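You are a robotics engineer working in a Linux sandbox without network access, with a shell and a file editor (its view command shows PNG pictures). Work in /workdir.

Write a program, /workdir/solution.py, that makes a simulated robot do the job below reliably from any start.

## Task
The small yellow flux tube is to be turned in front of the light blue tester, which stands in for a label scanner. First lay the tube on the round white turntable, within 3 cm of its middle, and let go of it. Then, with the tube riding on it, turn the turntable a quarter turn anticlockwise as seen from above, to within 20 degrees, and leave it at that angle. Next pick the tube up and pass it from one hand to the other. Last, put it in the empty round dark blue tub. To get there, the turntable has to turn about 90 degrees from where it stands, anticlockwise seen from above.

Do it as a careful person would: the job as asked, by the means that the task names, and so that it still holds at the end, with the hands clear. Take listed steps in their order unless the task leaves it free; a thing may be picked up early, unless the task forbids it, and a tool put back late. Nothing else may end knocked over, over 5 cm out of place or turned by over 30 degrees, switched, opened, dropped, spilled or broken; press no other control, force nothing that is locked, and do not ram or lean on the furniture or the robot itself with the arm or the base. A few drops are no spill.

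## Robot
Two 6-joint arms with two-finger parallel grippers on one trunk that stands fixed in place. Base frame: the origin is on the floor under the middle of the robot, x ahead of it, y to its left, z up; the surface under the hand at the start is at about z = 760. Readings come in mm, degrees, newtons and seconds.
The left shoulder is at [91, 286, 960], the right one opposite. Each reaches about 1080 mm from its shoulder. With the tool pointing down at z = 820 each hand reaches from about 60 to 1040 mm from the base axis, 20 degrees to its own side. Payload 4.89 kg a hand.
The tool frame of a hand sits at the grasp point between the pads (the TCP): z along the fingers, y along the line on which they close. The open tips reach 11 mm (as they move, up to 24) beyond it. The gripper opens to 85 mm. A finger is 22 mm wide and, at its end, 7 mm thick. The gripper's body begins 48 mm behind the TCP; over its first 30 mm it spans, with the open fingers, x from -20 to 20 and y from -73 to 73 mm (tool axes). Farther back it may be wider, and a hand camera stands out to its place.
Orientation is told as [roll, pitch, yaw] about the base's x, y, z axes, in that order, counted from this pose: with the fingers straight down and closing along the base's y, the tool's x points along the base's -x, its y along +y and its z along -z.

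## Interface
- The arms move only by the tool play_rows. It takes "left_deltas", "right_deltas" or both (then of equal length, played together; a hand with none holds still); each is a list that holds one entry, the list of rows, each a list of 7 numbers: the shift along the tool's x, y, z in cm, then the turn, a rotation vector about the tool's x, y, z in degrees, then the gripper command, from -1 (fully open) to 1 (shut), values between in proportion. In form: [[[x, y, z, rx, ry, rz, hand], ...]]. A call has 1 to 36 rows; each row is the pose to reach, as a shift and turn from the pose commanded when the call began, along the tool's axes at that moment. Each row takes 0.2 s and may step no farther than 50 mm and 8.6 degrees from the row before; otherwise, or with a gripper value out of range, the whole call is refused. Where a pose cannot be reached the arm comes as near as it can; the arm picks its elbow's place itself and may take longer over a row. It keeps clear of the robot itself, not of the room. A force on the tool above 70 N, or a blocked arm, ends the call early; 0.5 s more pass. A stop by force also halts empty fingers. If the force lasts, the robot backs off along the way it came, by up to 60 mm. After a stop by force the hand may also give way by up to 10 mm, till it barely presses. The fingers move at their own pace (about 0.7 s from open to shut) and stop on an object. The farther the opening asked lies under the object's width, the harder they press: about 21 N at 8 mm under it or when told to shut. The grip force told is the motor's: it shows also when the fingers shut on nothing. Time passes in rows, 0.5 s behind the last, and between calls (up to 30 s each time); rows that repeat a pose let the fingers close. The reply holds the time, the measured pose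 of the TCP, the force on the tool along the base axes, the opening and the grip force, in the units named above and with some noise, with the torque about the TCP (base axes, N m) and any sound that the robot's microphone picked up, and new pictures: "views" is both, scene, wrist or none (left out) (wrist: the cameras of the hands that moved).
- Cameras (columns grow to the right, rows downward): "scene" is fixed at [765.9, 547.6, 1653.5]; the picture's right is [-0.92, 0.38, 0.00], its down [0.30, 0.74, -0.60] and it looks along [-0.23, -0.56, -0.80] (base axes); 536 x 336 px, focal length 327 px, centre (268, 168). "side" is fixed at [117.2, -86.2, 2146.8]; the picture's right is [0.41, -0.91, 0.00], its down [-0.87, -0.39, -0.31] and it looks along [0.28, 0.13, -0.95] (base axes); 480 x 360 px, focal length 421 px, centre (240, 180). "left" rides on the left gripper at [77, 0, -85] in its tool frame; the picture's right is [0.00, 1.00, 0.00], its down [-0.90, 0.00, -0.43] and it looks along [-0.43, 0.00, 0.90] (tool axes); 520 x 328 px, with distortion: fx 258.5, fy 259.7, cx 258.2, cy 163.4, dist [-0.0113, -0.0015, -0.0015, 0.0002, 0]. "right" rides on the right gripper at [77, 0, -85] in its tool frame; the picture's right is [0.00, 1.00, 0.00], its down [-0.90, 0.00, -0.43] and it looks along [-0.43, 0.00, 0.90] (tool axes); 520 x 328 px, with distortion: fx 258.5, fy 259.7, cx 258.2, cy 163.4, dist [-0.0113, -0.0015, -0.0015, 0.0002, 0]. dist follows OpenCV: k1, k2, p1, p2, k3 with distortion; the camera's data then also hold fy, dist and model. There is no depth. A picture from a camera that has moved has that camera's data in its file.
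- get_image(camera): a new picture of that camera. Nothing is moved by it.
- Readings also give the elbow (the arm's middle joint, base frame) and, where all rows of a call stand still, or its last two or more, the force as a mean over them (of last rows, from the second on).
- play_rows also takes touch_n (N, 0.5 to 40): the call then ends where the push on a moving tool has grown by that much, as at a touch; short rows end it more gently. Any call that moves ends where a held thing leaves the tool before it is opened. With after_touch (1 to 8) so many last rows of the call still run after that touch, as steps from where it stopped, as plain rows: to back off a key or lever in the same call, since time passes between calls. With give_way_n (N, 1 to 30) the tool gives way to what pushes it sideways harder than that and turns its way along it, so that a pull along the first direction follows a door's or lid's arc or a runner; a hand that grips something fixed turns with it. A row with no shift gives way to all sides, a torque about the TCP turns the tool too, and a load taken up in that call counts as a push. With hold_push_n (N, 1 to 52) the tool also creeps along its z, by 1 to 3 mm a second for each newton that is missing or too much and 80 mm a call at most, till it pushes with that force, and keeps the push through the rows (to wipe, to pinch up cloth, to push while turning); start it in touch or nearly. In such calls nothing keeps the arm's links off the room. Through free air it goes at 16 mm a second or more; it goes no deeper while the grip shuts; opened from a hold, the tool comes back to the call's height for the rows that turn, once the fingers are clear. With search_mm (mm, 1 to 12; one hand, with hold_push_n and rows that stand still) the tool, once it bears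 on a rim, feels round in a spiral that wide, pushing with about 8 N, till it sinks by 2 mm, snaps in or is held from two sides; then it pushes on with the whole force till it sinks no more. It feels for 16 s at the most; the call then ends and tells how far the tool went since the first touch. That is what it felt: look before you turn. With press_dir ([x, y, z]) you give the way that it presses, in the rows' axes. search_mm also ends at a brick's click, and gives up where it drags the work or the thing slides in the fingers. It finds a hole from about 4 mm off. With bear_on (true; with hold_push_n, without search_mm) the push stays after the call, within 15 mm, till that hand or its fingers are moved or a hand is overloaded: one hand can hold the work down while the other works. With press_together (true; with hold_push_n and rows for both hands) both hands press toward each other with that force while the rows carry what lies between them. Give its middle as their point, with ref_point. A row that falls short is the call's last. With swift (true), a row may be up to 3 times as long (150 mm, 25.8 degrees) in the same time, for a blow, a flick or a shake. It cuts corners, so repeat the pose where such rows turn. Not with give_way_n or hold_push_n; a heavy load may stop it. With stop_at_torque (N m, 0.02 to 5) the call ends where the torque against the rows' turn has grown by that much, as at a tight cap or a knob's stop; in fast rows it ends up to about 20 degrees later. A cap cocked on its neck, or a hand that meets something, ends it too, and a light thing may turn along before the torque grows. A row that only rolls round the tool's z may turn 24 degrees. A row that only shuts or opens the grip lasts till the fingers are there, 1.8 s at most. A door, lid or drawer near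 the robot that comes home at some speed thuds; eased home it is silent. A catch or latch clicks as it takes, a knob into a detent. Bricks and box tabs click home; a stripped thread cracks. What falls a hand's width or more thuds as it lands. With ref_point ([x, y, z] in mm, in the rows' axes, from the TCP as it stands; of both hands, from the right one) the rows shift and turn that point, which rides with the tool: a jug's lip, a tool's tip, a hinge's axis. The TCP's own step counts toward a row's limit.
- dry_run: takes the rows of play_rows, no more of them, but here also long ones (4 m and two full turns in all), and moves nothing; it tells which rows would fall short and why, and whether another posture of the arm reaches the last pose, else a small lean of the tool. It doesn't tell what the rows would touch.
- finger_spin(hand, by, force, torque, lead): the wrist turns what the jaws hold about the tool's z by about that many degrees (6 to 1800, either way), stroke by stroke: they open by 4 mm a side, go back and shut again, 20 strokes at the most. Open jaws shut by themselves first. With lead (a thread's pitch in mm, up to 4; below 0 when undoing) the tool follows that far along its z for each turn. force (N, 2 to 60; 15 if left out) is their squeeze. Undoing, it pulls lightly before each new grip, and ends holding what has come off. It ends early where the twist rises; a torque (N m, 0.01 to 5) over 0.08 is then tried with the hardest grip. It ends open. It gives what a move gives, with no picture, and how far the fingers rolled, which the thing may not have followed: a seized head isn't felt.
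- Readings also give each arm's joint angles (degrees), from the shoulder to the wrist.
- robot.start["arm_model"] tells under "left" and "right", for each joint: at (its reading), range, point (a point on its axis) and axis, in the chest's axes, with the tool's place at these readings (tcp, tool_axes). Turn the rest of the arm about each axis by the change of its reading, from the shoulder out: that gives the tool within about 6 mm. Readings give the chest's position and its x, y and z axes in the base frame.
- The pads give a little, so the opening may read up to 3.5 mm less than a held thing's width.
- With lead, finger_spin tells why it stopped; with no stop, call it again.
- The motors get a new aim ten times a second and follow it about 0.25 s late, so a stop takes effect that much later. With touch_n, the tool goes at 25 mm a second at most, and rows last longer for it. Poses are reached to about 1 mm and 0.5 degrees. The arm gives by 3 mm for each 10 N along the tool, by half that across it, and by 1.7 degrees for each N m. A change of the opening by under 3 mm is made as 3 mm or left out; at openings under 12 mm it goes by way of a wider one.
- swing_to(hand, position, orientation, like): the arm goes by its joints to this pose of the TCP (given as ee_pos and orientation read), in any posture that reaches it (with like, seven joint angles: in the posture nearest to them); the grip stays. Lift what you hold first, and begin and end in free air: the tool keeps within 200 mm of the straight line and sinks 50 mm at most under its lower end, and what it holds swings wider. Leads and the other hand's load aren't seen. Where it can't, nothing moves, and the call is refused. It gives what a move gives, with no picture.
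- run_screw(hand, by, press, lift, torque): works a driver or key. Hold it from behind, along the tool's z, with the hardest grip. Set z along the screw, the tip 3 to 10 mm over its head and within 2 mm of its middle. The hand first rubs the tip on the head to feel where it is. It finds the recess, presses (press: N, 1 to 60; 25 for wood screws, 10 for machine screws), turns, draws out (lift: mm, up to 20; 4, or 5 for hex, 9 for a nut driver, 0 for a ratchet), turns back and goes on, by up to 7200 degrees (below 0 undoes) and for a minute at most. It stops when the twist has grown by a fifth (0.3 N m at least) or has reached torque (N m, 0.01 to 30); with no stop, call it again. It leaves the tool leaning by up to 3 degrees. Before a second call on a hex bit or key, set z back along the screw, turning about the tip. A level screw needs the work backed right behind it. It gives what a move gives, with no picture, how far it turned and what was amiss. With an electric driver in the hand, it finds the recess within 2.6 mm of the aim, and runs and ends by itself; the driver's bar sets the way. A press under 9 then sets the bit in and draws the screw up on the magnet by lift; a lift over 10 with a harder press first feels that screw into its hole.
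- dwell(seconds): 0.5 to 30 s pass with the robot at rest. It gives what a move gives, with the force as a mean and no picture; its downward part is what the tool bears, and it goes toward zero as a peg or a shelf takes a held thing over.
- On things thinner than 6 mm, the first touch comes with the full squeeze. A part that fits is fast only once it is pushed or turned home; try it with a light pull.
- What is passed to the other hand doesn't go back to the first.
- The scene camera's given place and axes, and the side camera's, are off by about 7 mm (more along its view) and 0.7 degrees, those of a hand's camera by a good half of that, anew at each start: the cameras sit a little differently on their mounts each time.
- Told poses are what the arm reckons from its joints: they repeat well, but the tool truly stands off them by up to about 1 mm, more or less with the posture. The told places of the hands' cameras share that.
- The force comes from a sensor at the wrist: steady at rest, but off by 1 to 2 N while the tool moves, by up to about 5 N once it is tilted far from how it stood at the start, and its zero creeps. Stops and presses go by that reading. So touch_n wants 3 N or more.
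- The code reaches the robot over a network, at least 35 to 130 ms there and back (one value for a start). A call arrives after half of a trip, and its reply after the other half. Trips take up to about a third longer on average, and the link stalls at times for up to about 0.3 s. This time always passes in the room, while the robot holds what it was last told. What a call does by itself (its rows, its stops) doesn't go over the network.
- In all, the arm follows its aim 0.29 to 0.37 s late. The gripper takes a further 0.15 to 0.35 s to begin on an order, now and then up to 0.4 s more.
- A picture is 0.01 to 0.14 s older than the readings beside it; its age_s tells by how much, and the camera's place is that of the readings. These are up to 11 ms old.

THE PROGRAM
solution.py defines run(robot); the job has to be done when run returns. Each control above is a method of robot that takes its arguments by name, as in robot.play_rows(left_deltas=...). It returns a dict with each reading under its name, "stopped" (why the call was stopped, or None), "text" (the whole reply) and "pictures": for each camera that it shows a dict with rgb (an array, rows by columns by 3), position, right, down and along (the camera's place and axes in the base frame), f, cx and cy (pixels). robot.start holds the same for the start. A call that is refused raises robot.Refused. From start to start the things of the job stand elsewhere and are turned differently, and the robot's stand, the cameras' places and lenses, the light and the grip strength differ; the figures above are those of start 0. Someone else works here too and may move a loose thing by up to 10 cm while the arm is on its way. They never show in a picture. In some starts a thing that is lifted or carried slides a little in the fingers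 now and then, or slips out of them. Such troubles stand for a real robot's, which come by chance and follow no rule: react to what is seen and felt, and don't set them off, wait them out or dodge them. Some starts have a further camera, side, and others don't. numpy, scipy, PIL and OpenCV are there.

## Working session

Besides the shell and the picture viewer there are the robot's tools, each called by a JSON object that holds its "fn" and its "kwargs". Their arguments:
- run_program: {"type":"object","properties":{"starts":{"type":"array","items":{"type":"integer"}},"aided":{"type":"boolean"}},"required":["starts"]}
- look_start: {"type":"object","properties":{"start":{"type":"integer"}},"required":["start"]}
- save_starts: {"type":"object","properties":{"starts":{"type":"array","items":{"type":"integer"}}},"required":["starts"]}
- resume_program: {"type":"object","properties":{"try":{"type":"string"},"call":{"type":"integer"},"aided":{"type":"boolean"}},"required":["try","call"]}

Start 0 reads:
time: 0.0
left_ee_pos: [535.1, 393.6, 1126.9]
left_orientation: [0.0, 0.0, 0.0]
left_contact_force: [0.0, 0.0, 0.0]
left_moment: [0.0, 0.0, 0.0]
left_opening: 85.1
left_grip_force: 0.1
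left_joint angles: [-13.2, -4.7, 0.0, 96.9, 92.1, 90.0, -13.2]
left_elbow: [26.8, 405.0, 1384.0]
right_ee_pos: [531.5, -176.7, 1135.6]
right_orientation: [0.0, 0.0, 0.1]
right_contact_force: [0.0, 0.0, 0.0]
right_moment: [0.0, 0.0, 0.0]
right_opening: 85.1
right_grip_force: 0.1
right_joint angles: [12.7, 2.8, 0.0, 88.1, 91.0, 90.0, 12.6]
right_elbow: [79.2, -408.9, 1383.9]
chest position: [0.0, 0.0, 959.9]
chest axes: [[1.0, 0.0, 0.0], [0.0, 1.0, 0.0], [0.0, 0.0, 1.0]]
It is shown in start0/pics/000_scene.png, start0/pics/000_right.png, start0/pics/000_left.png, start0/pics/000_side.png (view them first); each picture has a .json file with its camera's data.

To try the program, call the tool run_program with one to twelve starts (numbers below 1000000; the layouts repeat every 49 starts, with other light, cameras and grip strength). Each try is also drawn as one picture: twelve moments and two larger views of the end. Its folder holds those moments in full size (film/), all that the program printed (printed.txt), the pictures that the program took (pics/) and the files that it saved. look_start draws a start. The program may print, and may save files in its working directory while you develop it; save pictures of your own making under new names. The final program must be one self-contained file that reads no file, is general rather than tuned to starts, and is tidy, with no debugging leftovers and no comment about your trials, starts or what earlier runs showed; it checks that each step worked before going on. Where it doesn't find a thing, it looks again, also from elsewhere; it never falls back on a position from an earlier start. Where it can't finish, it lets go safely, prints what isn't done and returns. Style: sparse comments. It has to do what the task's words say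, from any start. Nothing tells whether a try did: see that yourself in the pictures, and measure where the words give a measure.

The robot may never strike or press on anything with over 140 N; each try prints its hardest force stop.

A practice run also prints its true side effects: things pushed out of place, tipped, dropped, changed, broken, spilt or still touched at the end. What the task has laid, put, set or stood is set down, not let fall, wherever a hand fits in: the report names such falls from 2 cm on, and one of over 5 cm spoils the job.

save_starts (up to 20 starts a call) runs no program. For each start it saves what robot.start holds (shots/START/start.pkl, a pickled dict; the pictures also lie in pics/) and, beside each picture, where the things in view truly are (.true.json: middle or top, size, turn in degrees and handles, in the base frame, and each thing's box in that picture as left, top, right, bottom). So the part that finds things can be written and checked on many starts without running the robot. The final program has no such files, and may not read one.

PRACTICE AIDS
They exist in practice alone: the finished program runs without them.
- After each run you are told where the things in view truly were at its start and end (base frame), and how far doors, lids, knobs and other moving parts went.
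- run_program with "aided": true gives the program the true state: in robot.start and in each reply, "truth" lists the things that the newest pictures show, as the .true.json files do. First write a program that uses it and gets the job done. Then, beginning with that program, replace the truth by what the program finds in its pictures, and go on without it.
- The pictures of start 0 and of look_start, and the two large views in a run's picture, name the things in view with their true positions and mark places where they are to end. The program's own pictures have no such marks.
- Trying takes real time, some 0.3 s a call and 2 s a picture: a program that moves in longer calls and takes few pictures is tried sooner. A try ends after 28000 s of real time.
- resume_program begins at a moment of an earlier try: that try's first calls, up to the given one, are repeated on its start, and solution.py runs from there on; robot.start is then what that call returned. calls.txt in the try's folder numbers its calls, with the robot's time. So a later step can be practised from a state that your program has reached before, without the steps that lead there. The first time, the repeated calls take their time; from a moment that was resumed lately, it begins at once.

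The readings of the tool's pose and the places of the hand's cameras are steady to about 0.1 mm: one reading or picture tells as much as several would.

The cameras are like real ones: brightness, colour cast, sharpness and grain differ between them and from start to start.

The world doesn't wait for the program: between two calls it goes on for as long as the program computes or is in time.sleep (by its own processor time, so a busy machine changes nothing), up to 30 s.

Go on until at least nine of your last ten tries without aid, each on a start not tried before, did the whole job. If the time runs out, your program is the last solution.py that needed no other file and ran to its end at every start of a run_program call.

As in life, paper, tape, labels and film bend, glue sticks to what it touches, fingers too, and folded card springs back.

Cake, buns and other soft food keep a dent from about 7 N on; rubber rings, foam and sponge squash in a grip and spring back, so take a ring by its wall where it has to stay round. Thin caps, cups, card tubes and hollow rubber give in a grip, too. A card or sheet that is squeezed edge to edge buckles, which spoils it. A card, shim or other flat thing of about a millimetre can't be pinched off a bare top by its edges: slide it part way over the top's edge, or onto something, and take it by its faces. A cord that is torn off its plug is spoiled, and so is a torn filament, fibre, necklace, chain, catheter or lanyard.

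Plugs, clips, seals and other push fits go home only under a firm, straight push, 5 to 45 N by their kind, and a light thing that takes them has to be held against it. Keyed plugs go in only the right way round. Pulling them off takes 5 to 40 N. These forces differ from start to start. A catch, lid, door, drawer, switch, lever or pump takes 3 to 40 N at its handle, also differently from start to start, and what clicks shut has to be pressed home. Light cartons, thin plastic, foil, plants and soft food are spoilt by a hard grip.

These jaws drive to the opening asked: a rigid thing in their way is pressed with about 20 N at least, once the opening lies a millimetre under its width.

```bash
cd /workdir; ls -laR . | head -50; for f in start0/pics/*.json; do echo $f; cat $f; echo; done; nproc; free -g; python3 -V; pip list 2>/dev/null
```

```text
.:
total 16
drwxr-xr-x  4 agent agent 4096 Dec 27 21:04 .
drwxr-xr-x 22 root  root  4096 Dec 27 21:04 ..
drwxr-xr-x  2 agent agent 4096 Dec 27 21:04 pics
drwxr-xr-x  3 agent agent 4096 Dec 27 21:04 start0

./pics:
total 8
drwxr-xr-x 2 agent agent 4096 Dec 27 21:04 .
drwxr-xr-x 4 agent agent 4096 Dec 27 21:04 ..

./start0:
total 12
drwxr-xr-x 3 agent agent 4096 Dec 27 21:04 .
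drwxr-xr-x 4 agent agent 4096 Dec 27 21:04 ..
drwxr-xr-x 2 agent agent 4096 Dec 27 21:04 pics

./start0/pics:
total 1104
drwxr-xr-x 2 agent agent   4096 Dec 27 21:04 .
drwxr-xr-x 3 agent agent   4096 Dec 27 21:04 ..
-rw-r--r-- 1 agent agent    274 Jan  1  1970 000_left.json
-rw-r--r-- 1 agent agent 252181 Jan  1  1970 000_left.png
-rw-r--r-- 1 agent agent    273 Jan  1  1970 000_right.json
-rw-r--r-- 1 agent agent 273610 Jan  1  1970 000_right.png
-rw-r--r-- 1 agent agent    196 Jan  1  1970 000_scene.json
-rw-r--r-- 1 agent agent 296651 Jan  1  1970 000_scene.png
-rw-r--r-- 1 agent agent    194 Jan  1  1970 000_side.json
-rw-r--r-- 1 agent agent 275196 Jan  1  1970 000_side.png
start0/pics/000_left.json
{"position": [459.4, 394.3, 1211.1], "right": [-0.0004, 1.0, 0.0012], "down": [0.9026, -0.0001, 0.4305], "along": [0.4305, 0.0012, -0.9026], "f": 258.5, "cx": 258.2, "cy": 163.4, "fy": 259.7, "dist": [-0.0113, -0.0015, -0.0015, 0.0002, 0], "model": "radial", "age_s": 0.045}
start0/pics/000_right.json
{"position": [455.7, -176.9, 1219.3], "right": [-0.0017, 1.0, 0.0014], "down": [0.9021, 0.0008, 0.4317], "along": [0.4317, 0.002, -0.9021], "f": 258.5, "cx": 258.2, "cy": 163.4, "fy": 259.7, "dist": [-0.0113, -0.0015, -0.0015, 0.0002, 0], "model": "radial", "age_s": 0.035}
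start0/pics/000_scene.json
{"position": [765.9, 547.6, 1653.5], "right": [-0.9245, 0.3811, 0.0], "down": [0.3042, 0.7379, -0.6024], "along": [-0.2296, -0.5569, -0.7982], "f": 326.7, "cx": 268.0, "cy": 168.0, "age_s": 0.058}
start0/pics/000_side.json
{"position": [117.2, -86.2, 2146.8], "right": [0.4121, -0.9112, 0.0], "down": [-0.8667, -0.392, -0.3084], "along": [0.281, 0.1271, -0.9513], "f": 420.8, "cx": 240.0, "cy": 180.0, "age_s": 0.101}
2
               total        used        free      shared  buff/cache   available
Mem:               3           0           3           0           0           3
Swap:              0           0           0
Python 3.13.15
```

View /workdir/start0/pics/000_scene.png

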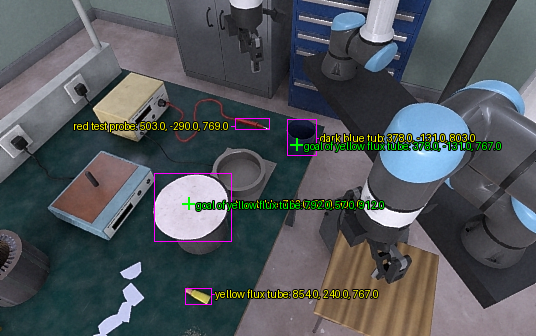

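View /workdir/start0/pics/000_right.png

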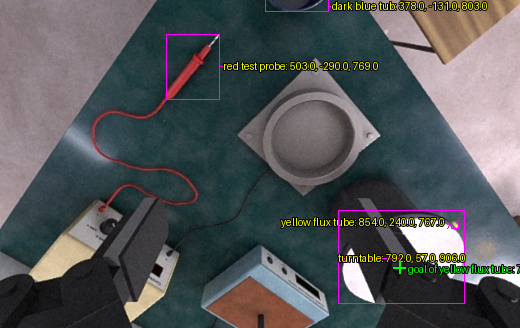

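View /workdir/start0/pics/000_left.png

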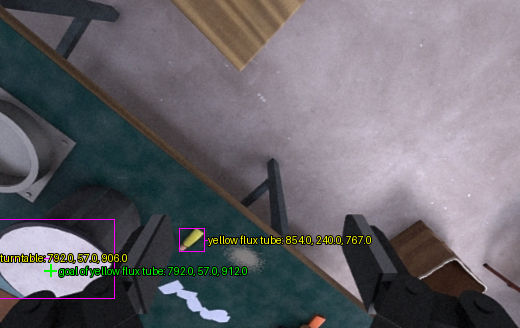

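View /workdir/start0/pics/000_side.png

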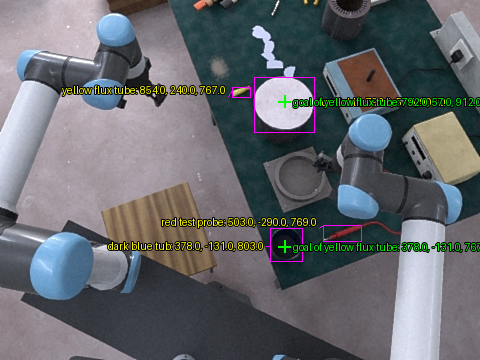

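{"fn": "save_starts", "kwargs": {"starts": [0,1,2,3,4,5,6,7,8,9,10,11,12,13,14,15,16,17,18,19]}}

```text
shots/0: start.pkl, pics/000_scene.true.json, pics/000_right.true.json, pics/000_left.true.json, pics/000_side.true.json
shots/1: start.pkl, pics/000_scene.true.json, pics/000_right.true.json, pics/000_left.true.json, pics/000_side.true.json
shots/2: start.pkl, pics/000_scene.true.json, pics/000_right.true.json, pics/000_left.true.json, pics/000_side.true.json
shots/3: start.pkl, pics/000_scene.true.json, pics/000_right.true.json, pics/000_left.true.json, pics/000_side.true.json
shots/4: start.pkl, pics/000_scene.true.json, pics/000_right.true.json, pics/000_left.true.json, pics/000_side.true.json
shots/5: start.pkl, pics/000_scene.true.json, pics/000_right.true.json, pics/000_left.true.json, pics/000_side.true.json
shots/6: start.pkl, pics/000_scene.true.json, pics/000_right.true.json, pics/000_left.true.json, pics/000_side.true.json
shots/7: start.pkl, pics/000_scene.true.json, pics/000_right.true.json, pics/000_left.true.json, pics/000_side.true.json
shots/8: start.pkl, pics/000_scene.true.json, pics/000_right.true.json, pics/000_left.true.json, pics/000_side.true.json
shots/9: start.pkl, pics/000_scene.true.json, pics/000_right.true.json, pics/000_left.true.json, pics/000_side.true.json
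shots/10: start.pkl, pics/000_scene.true.json, pics/000_right.true.json, pics/000_left.true.json, pics/000_side.true.json
shots/11: start.pkl, pics/000_scene.true.json, pics/000_right.true.json, pics/000_left.true.json, pics/000_side.true.json
shots/12: start.pkl, pics/000_scene.true.json, pics/000_right.true.json, pics/000_left.true.json, pics/000_side.true.json
shots/13: start.pkl, pics/000_scene.true.json, pics/000_right.true.json, pics/000_left.true.json, pics/000_side.true.json
shots/14: start.pkl, pics/000_scene.true.json, pics/000_right.true.json, pics/000_left.true.json, pics/000_side.true.json
shots/15: start.pkl, pics/000_scene.true.json, pics/000_right.true.json, pics/000_left.true.json, pics/000_side.true.json
shots/16: start.pkl, pics/000_scene.true.json, pics/000_right.true.json, pics/000_left.true.json, pics/000_side.true.json
shots/17: start.pkl, pics/000_scene.true.json, pics/000_right.true.json, pics/000_left.true.json, pics/000_side.true.json
shots/18: start.pkl, pics/000_scene.true.json, pics/000_right.true.json, pics/000_left.true.json, pics/000_side.true.json
shots/19: start.pkl, pics/000_scene.true.json, pics/000_right.true.json, pics/000_left.true.json, pics/000_side.true.json
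```

```bash
cd /workdir; ls -R shots/0; for f in shots/0/pics/*.true.json; do echo $f; cat $f; echo; done; python3 -c "
import pickle,numpy as np
d=pickle.load(open('shots/0/start.pkl','rb'))
for k,v in d.items():
    if k=='pictures':
        for c,p in v.items(): print(c,{kk:(vv if kk!='rgb' else vv.shape) for kk,vv in p.items()})
    else: print(k,repr(v))
import cv2,scipy;print(cv2.__version__,scipy.__version__,np.__version__)
"
```

```text
shots/0:
pics
start.pkl

shots/0/pics:
000_left.json
000_left.png
000_left.true.json
000_right.json
000_right.png
000_right.true.json
000_scene.json
000_scene.png
000_scene.true.json
000_side.json
000_side.png
000_side.true.json
shots/0/pics/000_left.true.json
{"time_s": 0.0, "things": [{"name": "yellow flux tube", "centre": [854.0, 240.0, 767.0], "size": [66.0, 22.0, 14.0], "yaw": -45.0, "tilt": 0, "foot_top_z": [760.0, 774.0], "box": [179, 228, 204, 251]}, {"name": "turntable plate", "top": [792.0, 57.0, 912.0], "size": [136.0, 136.0], "yaw": -135.0}, {"name": "turntable", "centre": [792.0, 57.0, 906.0], "handles": [[721.0, 127.0, 906.0]], "moves": "turns", "axis": [0.0, 0.0, 1.0], "pivot": [792.0, 57.0, 890.0], "now": 0.0, "shut_open": [0.0, 360.0], "box": [-6, 219, 114, 298]}, {"name": "dark blue tub", "centre": [378.0, -131.0, 803.0], "size": [100.0, 98.0, 85.0], "yaw": -65.0, "tilt": 0, "foot_top_z": [760.0, 845.0]}, {"name": "red test probe", "centre": [503.0, -290.0, 769.0], "size": [140.0, 19.0, 19.0], "yaw": 135.0, "tilt": 4, "foot_top_z": [757.0, 781.0]}]}
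shots/0/pics/000_right.true.json
{"time_s": 0.0, "things": [{"name": "yellow flux tube", "centre": [854.0, 240.0, 767.0], "size": [66.0, 22.0, 14.0], "yaw": -45.0, "tilt": 0, "foot_top_z": [760.0, 774.0], "box": [451, 221, 458, 228]}, {"name": "turntable plate", "top": [792.0, 57.0, 912.0], "size": [136.0, 136.0], "yaw": -135.0}, {"name": "turntable", "centre": [792.0, 57.0, 906.0], "handles": [[721.0, 127.0, 906.0]], "moves": "turns", "axis": [0.0, 0.0, 1.0], "pivot": [792.0, 57.0, 890.0], "now": 0.0, "shut_open": [0.0, 360.0], "box": [338, 210, 464, 303]}, {"name": "dark blue tub", "centre": [378.0, -131.0, 803.0], "size": [100.0, 98.0, 85.0], "yaw": -65.0, "tilt": 0, "foot_top_z": [760.0, 845.0], "box": [265, -6, 328, 11]}, {"name": "red test probe", "centre": [503.0, -290.0, 769.0], "size": [140.0, 19.0, 19.0], "yaw": 135.0, "tilt": 4, "foot_top_z": [757.0, 781.0], "box": [166, 34, 219, 99]}]}
shots/0/pics/000_scene.true.json
{"time_s": 0.0, "things": [{"name": "yellow flux tube", "centre": [854.0, 240.0, 767.0], "size": [66.0, 22.0, 14.0], "yaw": -45.0, "tilt": 0, "foot_top_z": [760.0, 774.0], "box": [185, 288, 211, 304]}, {"name": "turntable plate", "top": [792.0, 57.0, 912.0], "size": [136.0, 136.0], "yaw": -135.0}, {"name": "turntable", "centre": [792.0, 57.0, 906.0], "handles": [[721.0, 127.0, 906.0]], "moves": "turns", "axis": [0.0, 0.0, 1.0], "pivot": [792.0, 57.0, 890.0], "now": 0.0, "shut_open": [0.0, 360.0], "box": [154, 173, 231, 241]}, {"name": "dark blue tub", "centre": [378.0, -131.0, 803.0], "size": [100.0, 98.0, 85.0], "yaw": -65.0, "tilt": 0, "foot_top_z": [760.0, 845.0], "box": [287, 119, 316, 155]}, {"name": "red test probe", "centre": [503.0, -290.0, 769.0], "size": [140.0, 19.0, 19.0], "yaw": 135.0, "tilt": 4, "foot_top_z": [757.0, 781.0], "box":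 [235, 118, 269, 129]}]}
shots/0/pics/000_side.true.json
{"time_s": 0.0, "things": [{"name": "yellow flux tube", "centre": [854.0, 240.0, 767.0], "size": [66.0, 22.0, 14.0], "yaw": -45.0, "tilt": 0, "foot_top_z": [760.0, 774.0], "box": [232, 87, 250, 97]}, {"name": "turntable plate", "top": [792.0, 57.0, 912.0], "size": [136.0, 136.0], "yaw": -135.0}, {"name": "turntable", "centre": [792.0, 57.0, 906.0], "handles": [[721.0, 127.0, 906.0]], "moves": "turns", "axis": [0.0, 0.0, 1.0], "pivot": [792.0, 57.0, 890.0], "now": 0.0, "shut_open": [0.0, 360.0], "box": [254, 77, 314, 132]}, {"name": "dark blue tub", "centre": [378.0, -131.0, 803.0], "size": [100.0, 98.0, 85.0], "yaw": -65.0, "tilt": 0, "foot_top_z": [760.0, 845.0], "box": [270, 228, 302, 261]}, {"name": "red test probe", "centre": [503.0, -290.0, 769.0], "size": [140.0, 19.0, 19.0], "yaw": 135.0, "tilt": 4, "foot_top_z": [757.0, 781.0], "box": [323, 225, 361, 241]}]}
stopped None
text 'time: 0.0\nleft_ee_pos: [535.1, 393.6, 1126.9]\nleft_orientation: [0.0, 0.0, 0.0]\nleft_contact_force: [0.0, 0.0, 0.0]\nleft_moment: [0.0, 0.0, 0.0]\nleft_opening: 85.1\nleft_grip_force: 0.1\nleft_joint angles: [-13.2, -4.7, 0.0, 96.9, 92.1, 90.0, -13.2]\nleft_elbow: [26.8, 405.0, 1384.0]\nright_ee_pos: [531.5, -176.7, 1135.6]\nright_orientation: [0.0, 0.0, 0.1]\nright_contact_force: [0.0, 0.0, 0.0]\nright_moment: [0.0, 0.0, 0.0]\nright_opening: 85.1\nright_grip_force: 0.1\nright_joint angles: [12.7, 2.8, 0.0, 88.1, 91.0, 90.0, 12.6]\nright_elbow: [79.2, -408.9, 1383.9]\nchest position: [0.0, 0.0, 959.9]\nchest axes: [[1.0, 0.0, 0.0], [0.0, 1.0, 0.0], [0.0, 0.0, 1.0]]'
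time 0.0
left_ee_pos [535.1, 393.6, 1126.9]
left_orientation [0.0, 0.0, 0.0]
left_contact_force [0.0, 0.0, 0.0]
left_moment [0.0, 0.0, 0.0]
left_opening 85.1
left_grip_force 0.1
left_joint angles [-13.2, -4.7, 0.0, 96.9, 92.1, 90.0, -13.2]
left_elbow [26.8, 405.0, 1384.0]
right_ee_pos [531.5, -176.7, 1135.6]
right_orientation [0.0, 0.0, 0.1]
right_contact_force [0.0, 0.0, 0.0]
right_moment [0.0, 0.0, 0.0]
right_opening 85.1
right_grip_force 0.1
right_joint angles [12.7, 2.8, 0.0, 88.1, 91.0, 90.0, 12.6]
right_elbow [79.2, -408.9, 1383.9]
chest position [0.0, 0.0, 959.9]
chest axes [[1.0, 0.0, 0.0], [0.0, 1.0, 0.0], [0.0, 0.0, 1.0]]
scene {'position': array([ 765.9,  547.6, 1653.5]), 'right': array([-0.9245,  0.3811,  0.    ]), 'down': array([ 0.3042,  0.7379, -0.6024]), 'along': array([-0.2296, -0.5569, -0.7982]), 'f': 326.7, 'cx': 268.0, 'cy': 168.0, 'age_s': 0.058, 'rgb': (336, 536, 3)}
right {'position': array([ 455.7, -176.9, 1219.3]), 'right': array([-0.0017,  1.    ,  0.0014]), 'down': array([9.021e-01, 8.000e-04, 4.317e-01]), 'along': array([ 0.4317,  0.002 , -0.9021]), 'f': 258.5, 'cx': 258.2, 'cy': 163.4, 'fy': 259.7, 'dist': array([-0.0113, -0.0015, -0.0015,  0.0002,  0.    ]), 'model': 'radial', 'age_s': 0.035, 'rgb': (328, 520, 3)}
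left {'position': array([ 459.4,  394.3, 1211.1]), 'right': array([-4.0e-04,  1.0e+00,  1.2e-03]), 'down': array([ 9.026e-01, -1.000e-04,  4.305e-01]), 'along': array([ 0.4305,  0.0012, -0.9026]), 'f': 258.5, 'cx': 258.2, 'cy': 163.4, 'fy': 259.7, 'dist': array([-0.0113, -0.0015, -0.0015,  0.0002,  0.    ]), 'model': 'radial', 'age_s': 0.045, 'rgb': (328, 520, 3)}
side {'position': array([ 117.2,  -86.2, 2146.8]), 'right': array([ 0.4121, -0.9112,  0.    ]), 'down': array([-0.8667, -0.392 , -0.3084]), 'along': array([ 0.281 ,  0.1271, -0.9513]), 'f': 420.8, 'cx': 240.0, 'cy': 180.0, 'age_s': 0.101, 'rgb': (360, 480, 3)}
arm_model {'left': {'at': [-13.17, -4.73, 0.0, 96.88, 92.12, 90.01, -13.18], 'range': [[-170.0, 170.0], [-95.0, 112.0], [0.0, 0.0], [2.0, 164.0], [-66.0, 273.0], [-170.0, 170.0], [-175.0, 175.0]], 'point': [[60.0, 420.0, 0.0], [91.5, 285.6, 0.0], [91.5, 285.6, 0.0], [27.5, 405.2, 423.6], [408.9, 494.5, 408.9], [437.8, 370.8, 408.9], [535.2, 393.6, 308.8]], 'axis': [[0.0, 0.0, -1.0], [-0.2279, 0.9737, 0.0], [0.0, 0.0, 0.0], [-0.2279, 0.9737, 0.0], [0.2279, -0.9737, 0.0], [0.9737, 0.2279, -0.0004], [0.0005, -0.0001, 1.0]], 'slides': [False, False, False, False, False, False, False], 'tcp': [535.1, 393.6, 166.8], 'tool_axes': [[-1.0, 0.0002, 0.0005], [0.0002, 1.0, 0.0001], [-0.0005, 0.0001, -1.0]]}, 'right': {'at': [12.67, 2.85, 0.0, 88.14, 91.04, 89.99, 12.59], 'range': [[-170.0, 170.0], [-95.0, 112.0], [0.0, 0.0], [2.0, 164.0], [-66.0, 273.0], [-170.0, 170.0], [-175.0, 175.0]], 'point': [[60.0, -420.0, 0.0], [29.7, -285.4, 0.0], [29.7, -285.4, 0.0], [79.1, -408.5, 424.5], [461.5, -322.6, 417.7], [433.6, -198.7, 417.7], [531.3, -176.7, 317.8]], 'axis': [[0.0, 0.0, 1.0], [-0.2193, 0.9757, 0.0], [0.0, 0.0, 0.0], [-0.2193, 0.9757, 0.0], [0.2193, -0.9757, 0.0],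 [-0.9757, -0.2193, -0.0008], [0.0008, 0.0004, -1.0]], 'slides': [False, False, False, False, False, False, False], 'tcp': [531.4, -176.6, 175.7], 'tool_axes': [[-1.0, -0.0014, -0.0008], [-0.0014, 1.0, 0.0004], [0.0008, 0.0004, -1.0]]}}
4.12.0 1.16.1 2.3.5
```

{"fn": "save_starts", "kwargs": {"starts": [20,21,22,23,24,25,26,27,28,29,30,31,32,33,34,35,36,37,38,39]}}

```text
shots/20: start.pkl, pics/000_scene.true.json, pics/000_right.true.json, pics/000_left.true.json, pics/000_side.true.json
shots/21: start.pkl, pics/000_scene.true.json, pics/000_right.true.json, pics/000_left.true.json, pics/000_side.true.json
shots/22: start.pkl, pics/000_scene.true.json, pics/000_right.true.json, pics/000_left.true.json, pics/000_side.true.json
shots/23: start.pkl, pics/000_scene.true.json, pics/000_right.true.json, pics/000_left.true.json, pics/000_side.true.json
shots/24: start.pkl, pics/000_scene.true.json, pics/000_right.true.json, pics/000_left.true.json, pics/000_side.true.json
shots/25: start.pkl, pics/000_scene.true.json, pics/000_right.true.json, pics/000_left.true.json, pics/000_side.true.json
shots/26: start.pkl, pics/000_scene.true.json, pics/000_right.true.json, pics/000_left.true.json, pics/000_side.true.json
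shots/27: start.pkl, pics/000_scene.true.json, pics/000_right.true.json, pics/000_left.true.json, pics/000_side.true.json
shots/28: start.pkl, pics/000_scene.true.json, pics/000_right.true.json, pics/000_left.true.json, pics/000_side.true.json
shots/29: start.pkl, pics/000_scene.true.json, pics/000_right.true.json, pics/000_left.true.json, pics/000_side.true.json
shots/30: start.pkl, pics/000_scene.true.json, pics/000_right.true.json, pics/000_left.true.json, pics/000_side.true.json
shots/31: start.pkl, pics/000_scene.true.json, pics/000_right.true.json, pics/000_left.true.json, pics/000_side.true.json
shots/32: start.pkl, pics/000_scene.true.json, pics/000_right.true.json, pics/000_left.true.json, pics/000_side.true.json
shots/33: start.pkl, pics/000_scene.true.json, pics/000_right.true.json, pics/000_left.true.json, pics/000_side.true.json
shots/34: start.pkl, pics/000_scene.true.json, pics/000_right.true.json, pics/000_left.true.json, pics/000_side.true.json
shots/35: start.pkl, pics/000_scene.true.json, pics/000_right.true.json, pics/000_left.true.json, pics/000_side.true.json
shots/36: start.pkl, pics/000_scene.true.json, pics/000_right.true.json, pics/000_left.true.json, pics/000_side.true.json
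shots/37: start.pkl, pics/000_scene.true.json, pics/000_right.true.json, pics/000_left.true.json, pics/000_side.true.json
shots/38: start.pkl, pics/000_scene.true.json, pics/000_right.true.json, pics/000_left.true.json, pics/000_side.true.json
shots/39: start.pkl, pics/000_scene.true.json, pics/000_right.true.json, pics/000_left.true.json, pics/000_side.true.json
```

{"fn": "save_starts", "kwargs": {"starts": [40,41,42,43,44,45,46,47,48]}}

```text
shots/40: start.pkl, pics/000_scene.true.json, pics/000_right.true.json, pics/000_left.true.json, pics/000_side.true.json
shots/41: start.pkl, pics/000_scene.true.json, pics/000_right.true.json, pics/000_left.true.json, pics/000_side.true.json
shots/42: start.pkl, pics/000_scene.true.json, pics/000_right.true.json, pics/000_left.true.json, pics/000_side.true.json
shots/43: start.pkl, pics/000_scene.true.json, pics/000_right.true.json, pics/000_left.true.json, pics/000_side.true.json
shots/44: start.pkl, pics/000_scene.true.json, pics/000_right.true.json, pics/000_left.true.json, pics/000_side.true.json
shots/45: start.pkl, pics/000_scene.true.json, pics/000_right.true.json, pics/000_left.true.json, pics/000_side.true.json
shots/46: start.pkl, pics/000_scene.true.json, pics/000_right.true.json, pics/000_left.true.json, pics/000_side.true.json
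shots/47: start.pkl, pics/000_scene.true.json, pics/000_right.true.json, pics/000_left.true.json, pics/000_side.true.json
shots/48: start.pkl, pics/000_scene.true.json, pics/000_right.true.json, pics/000_left.true.json, pics/000_side.true.json
```

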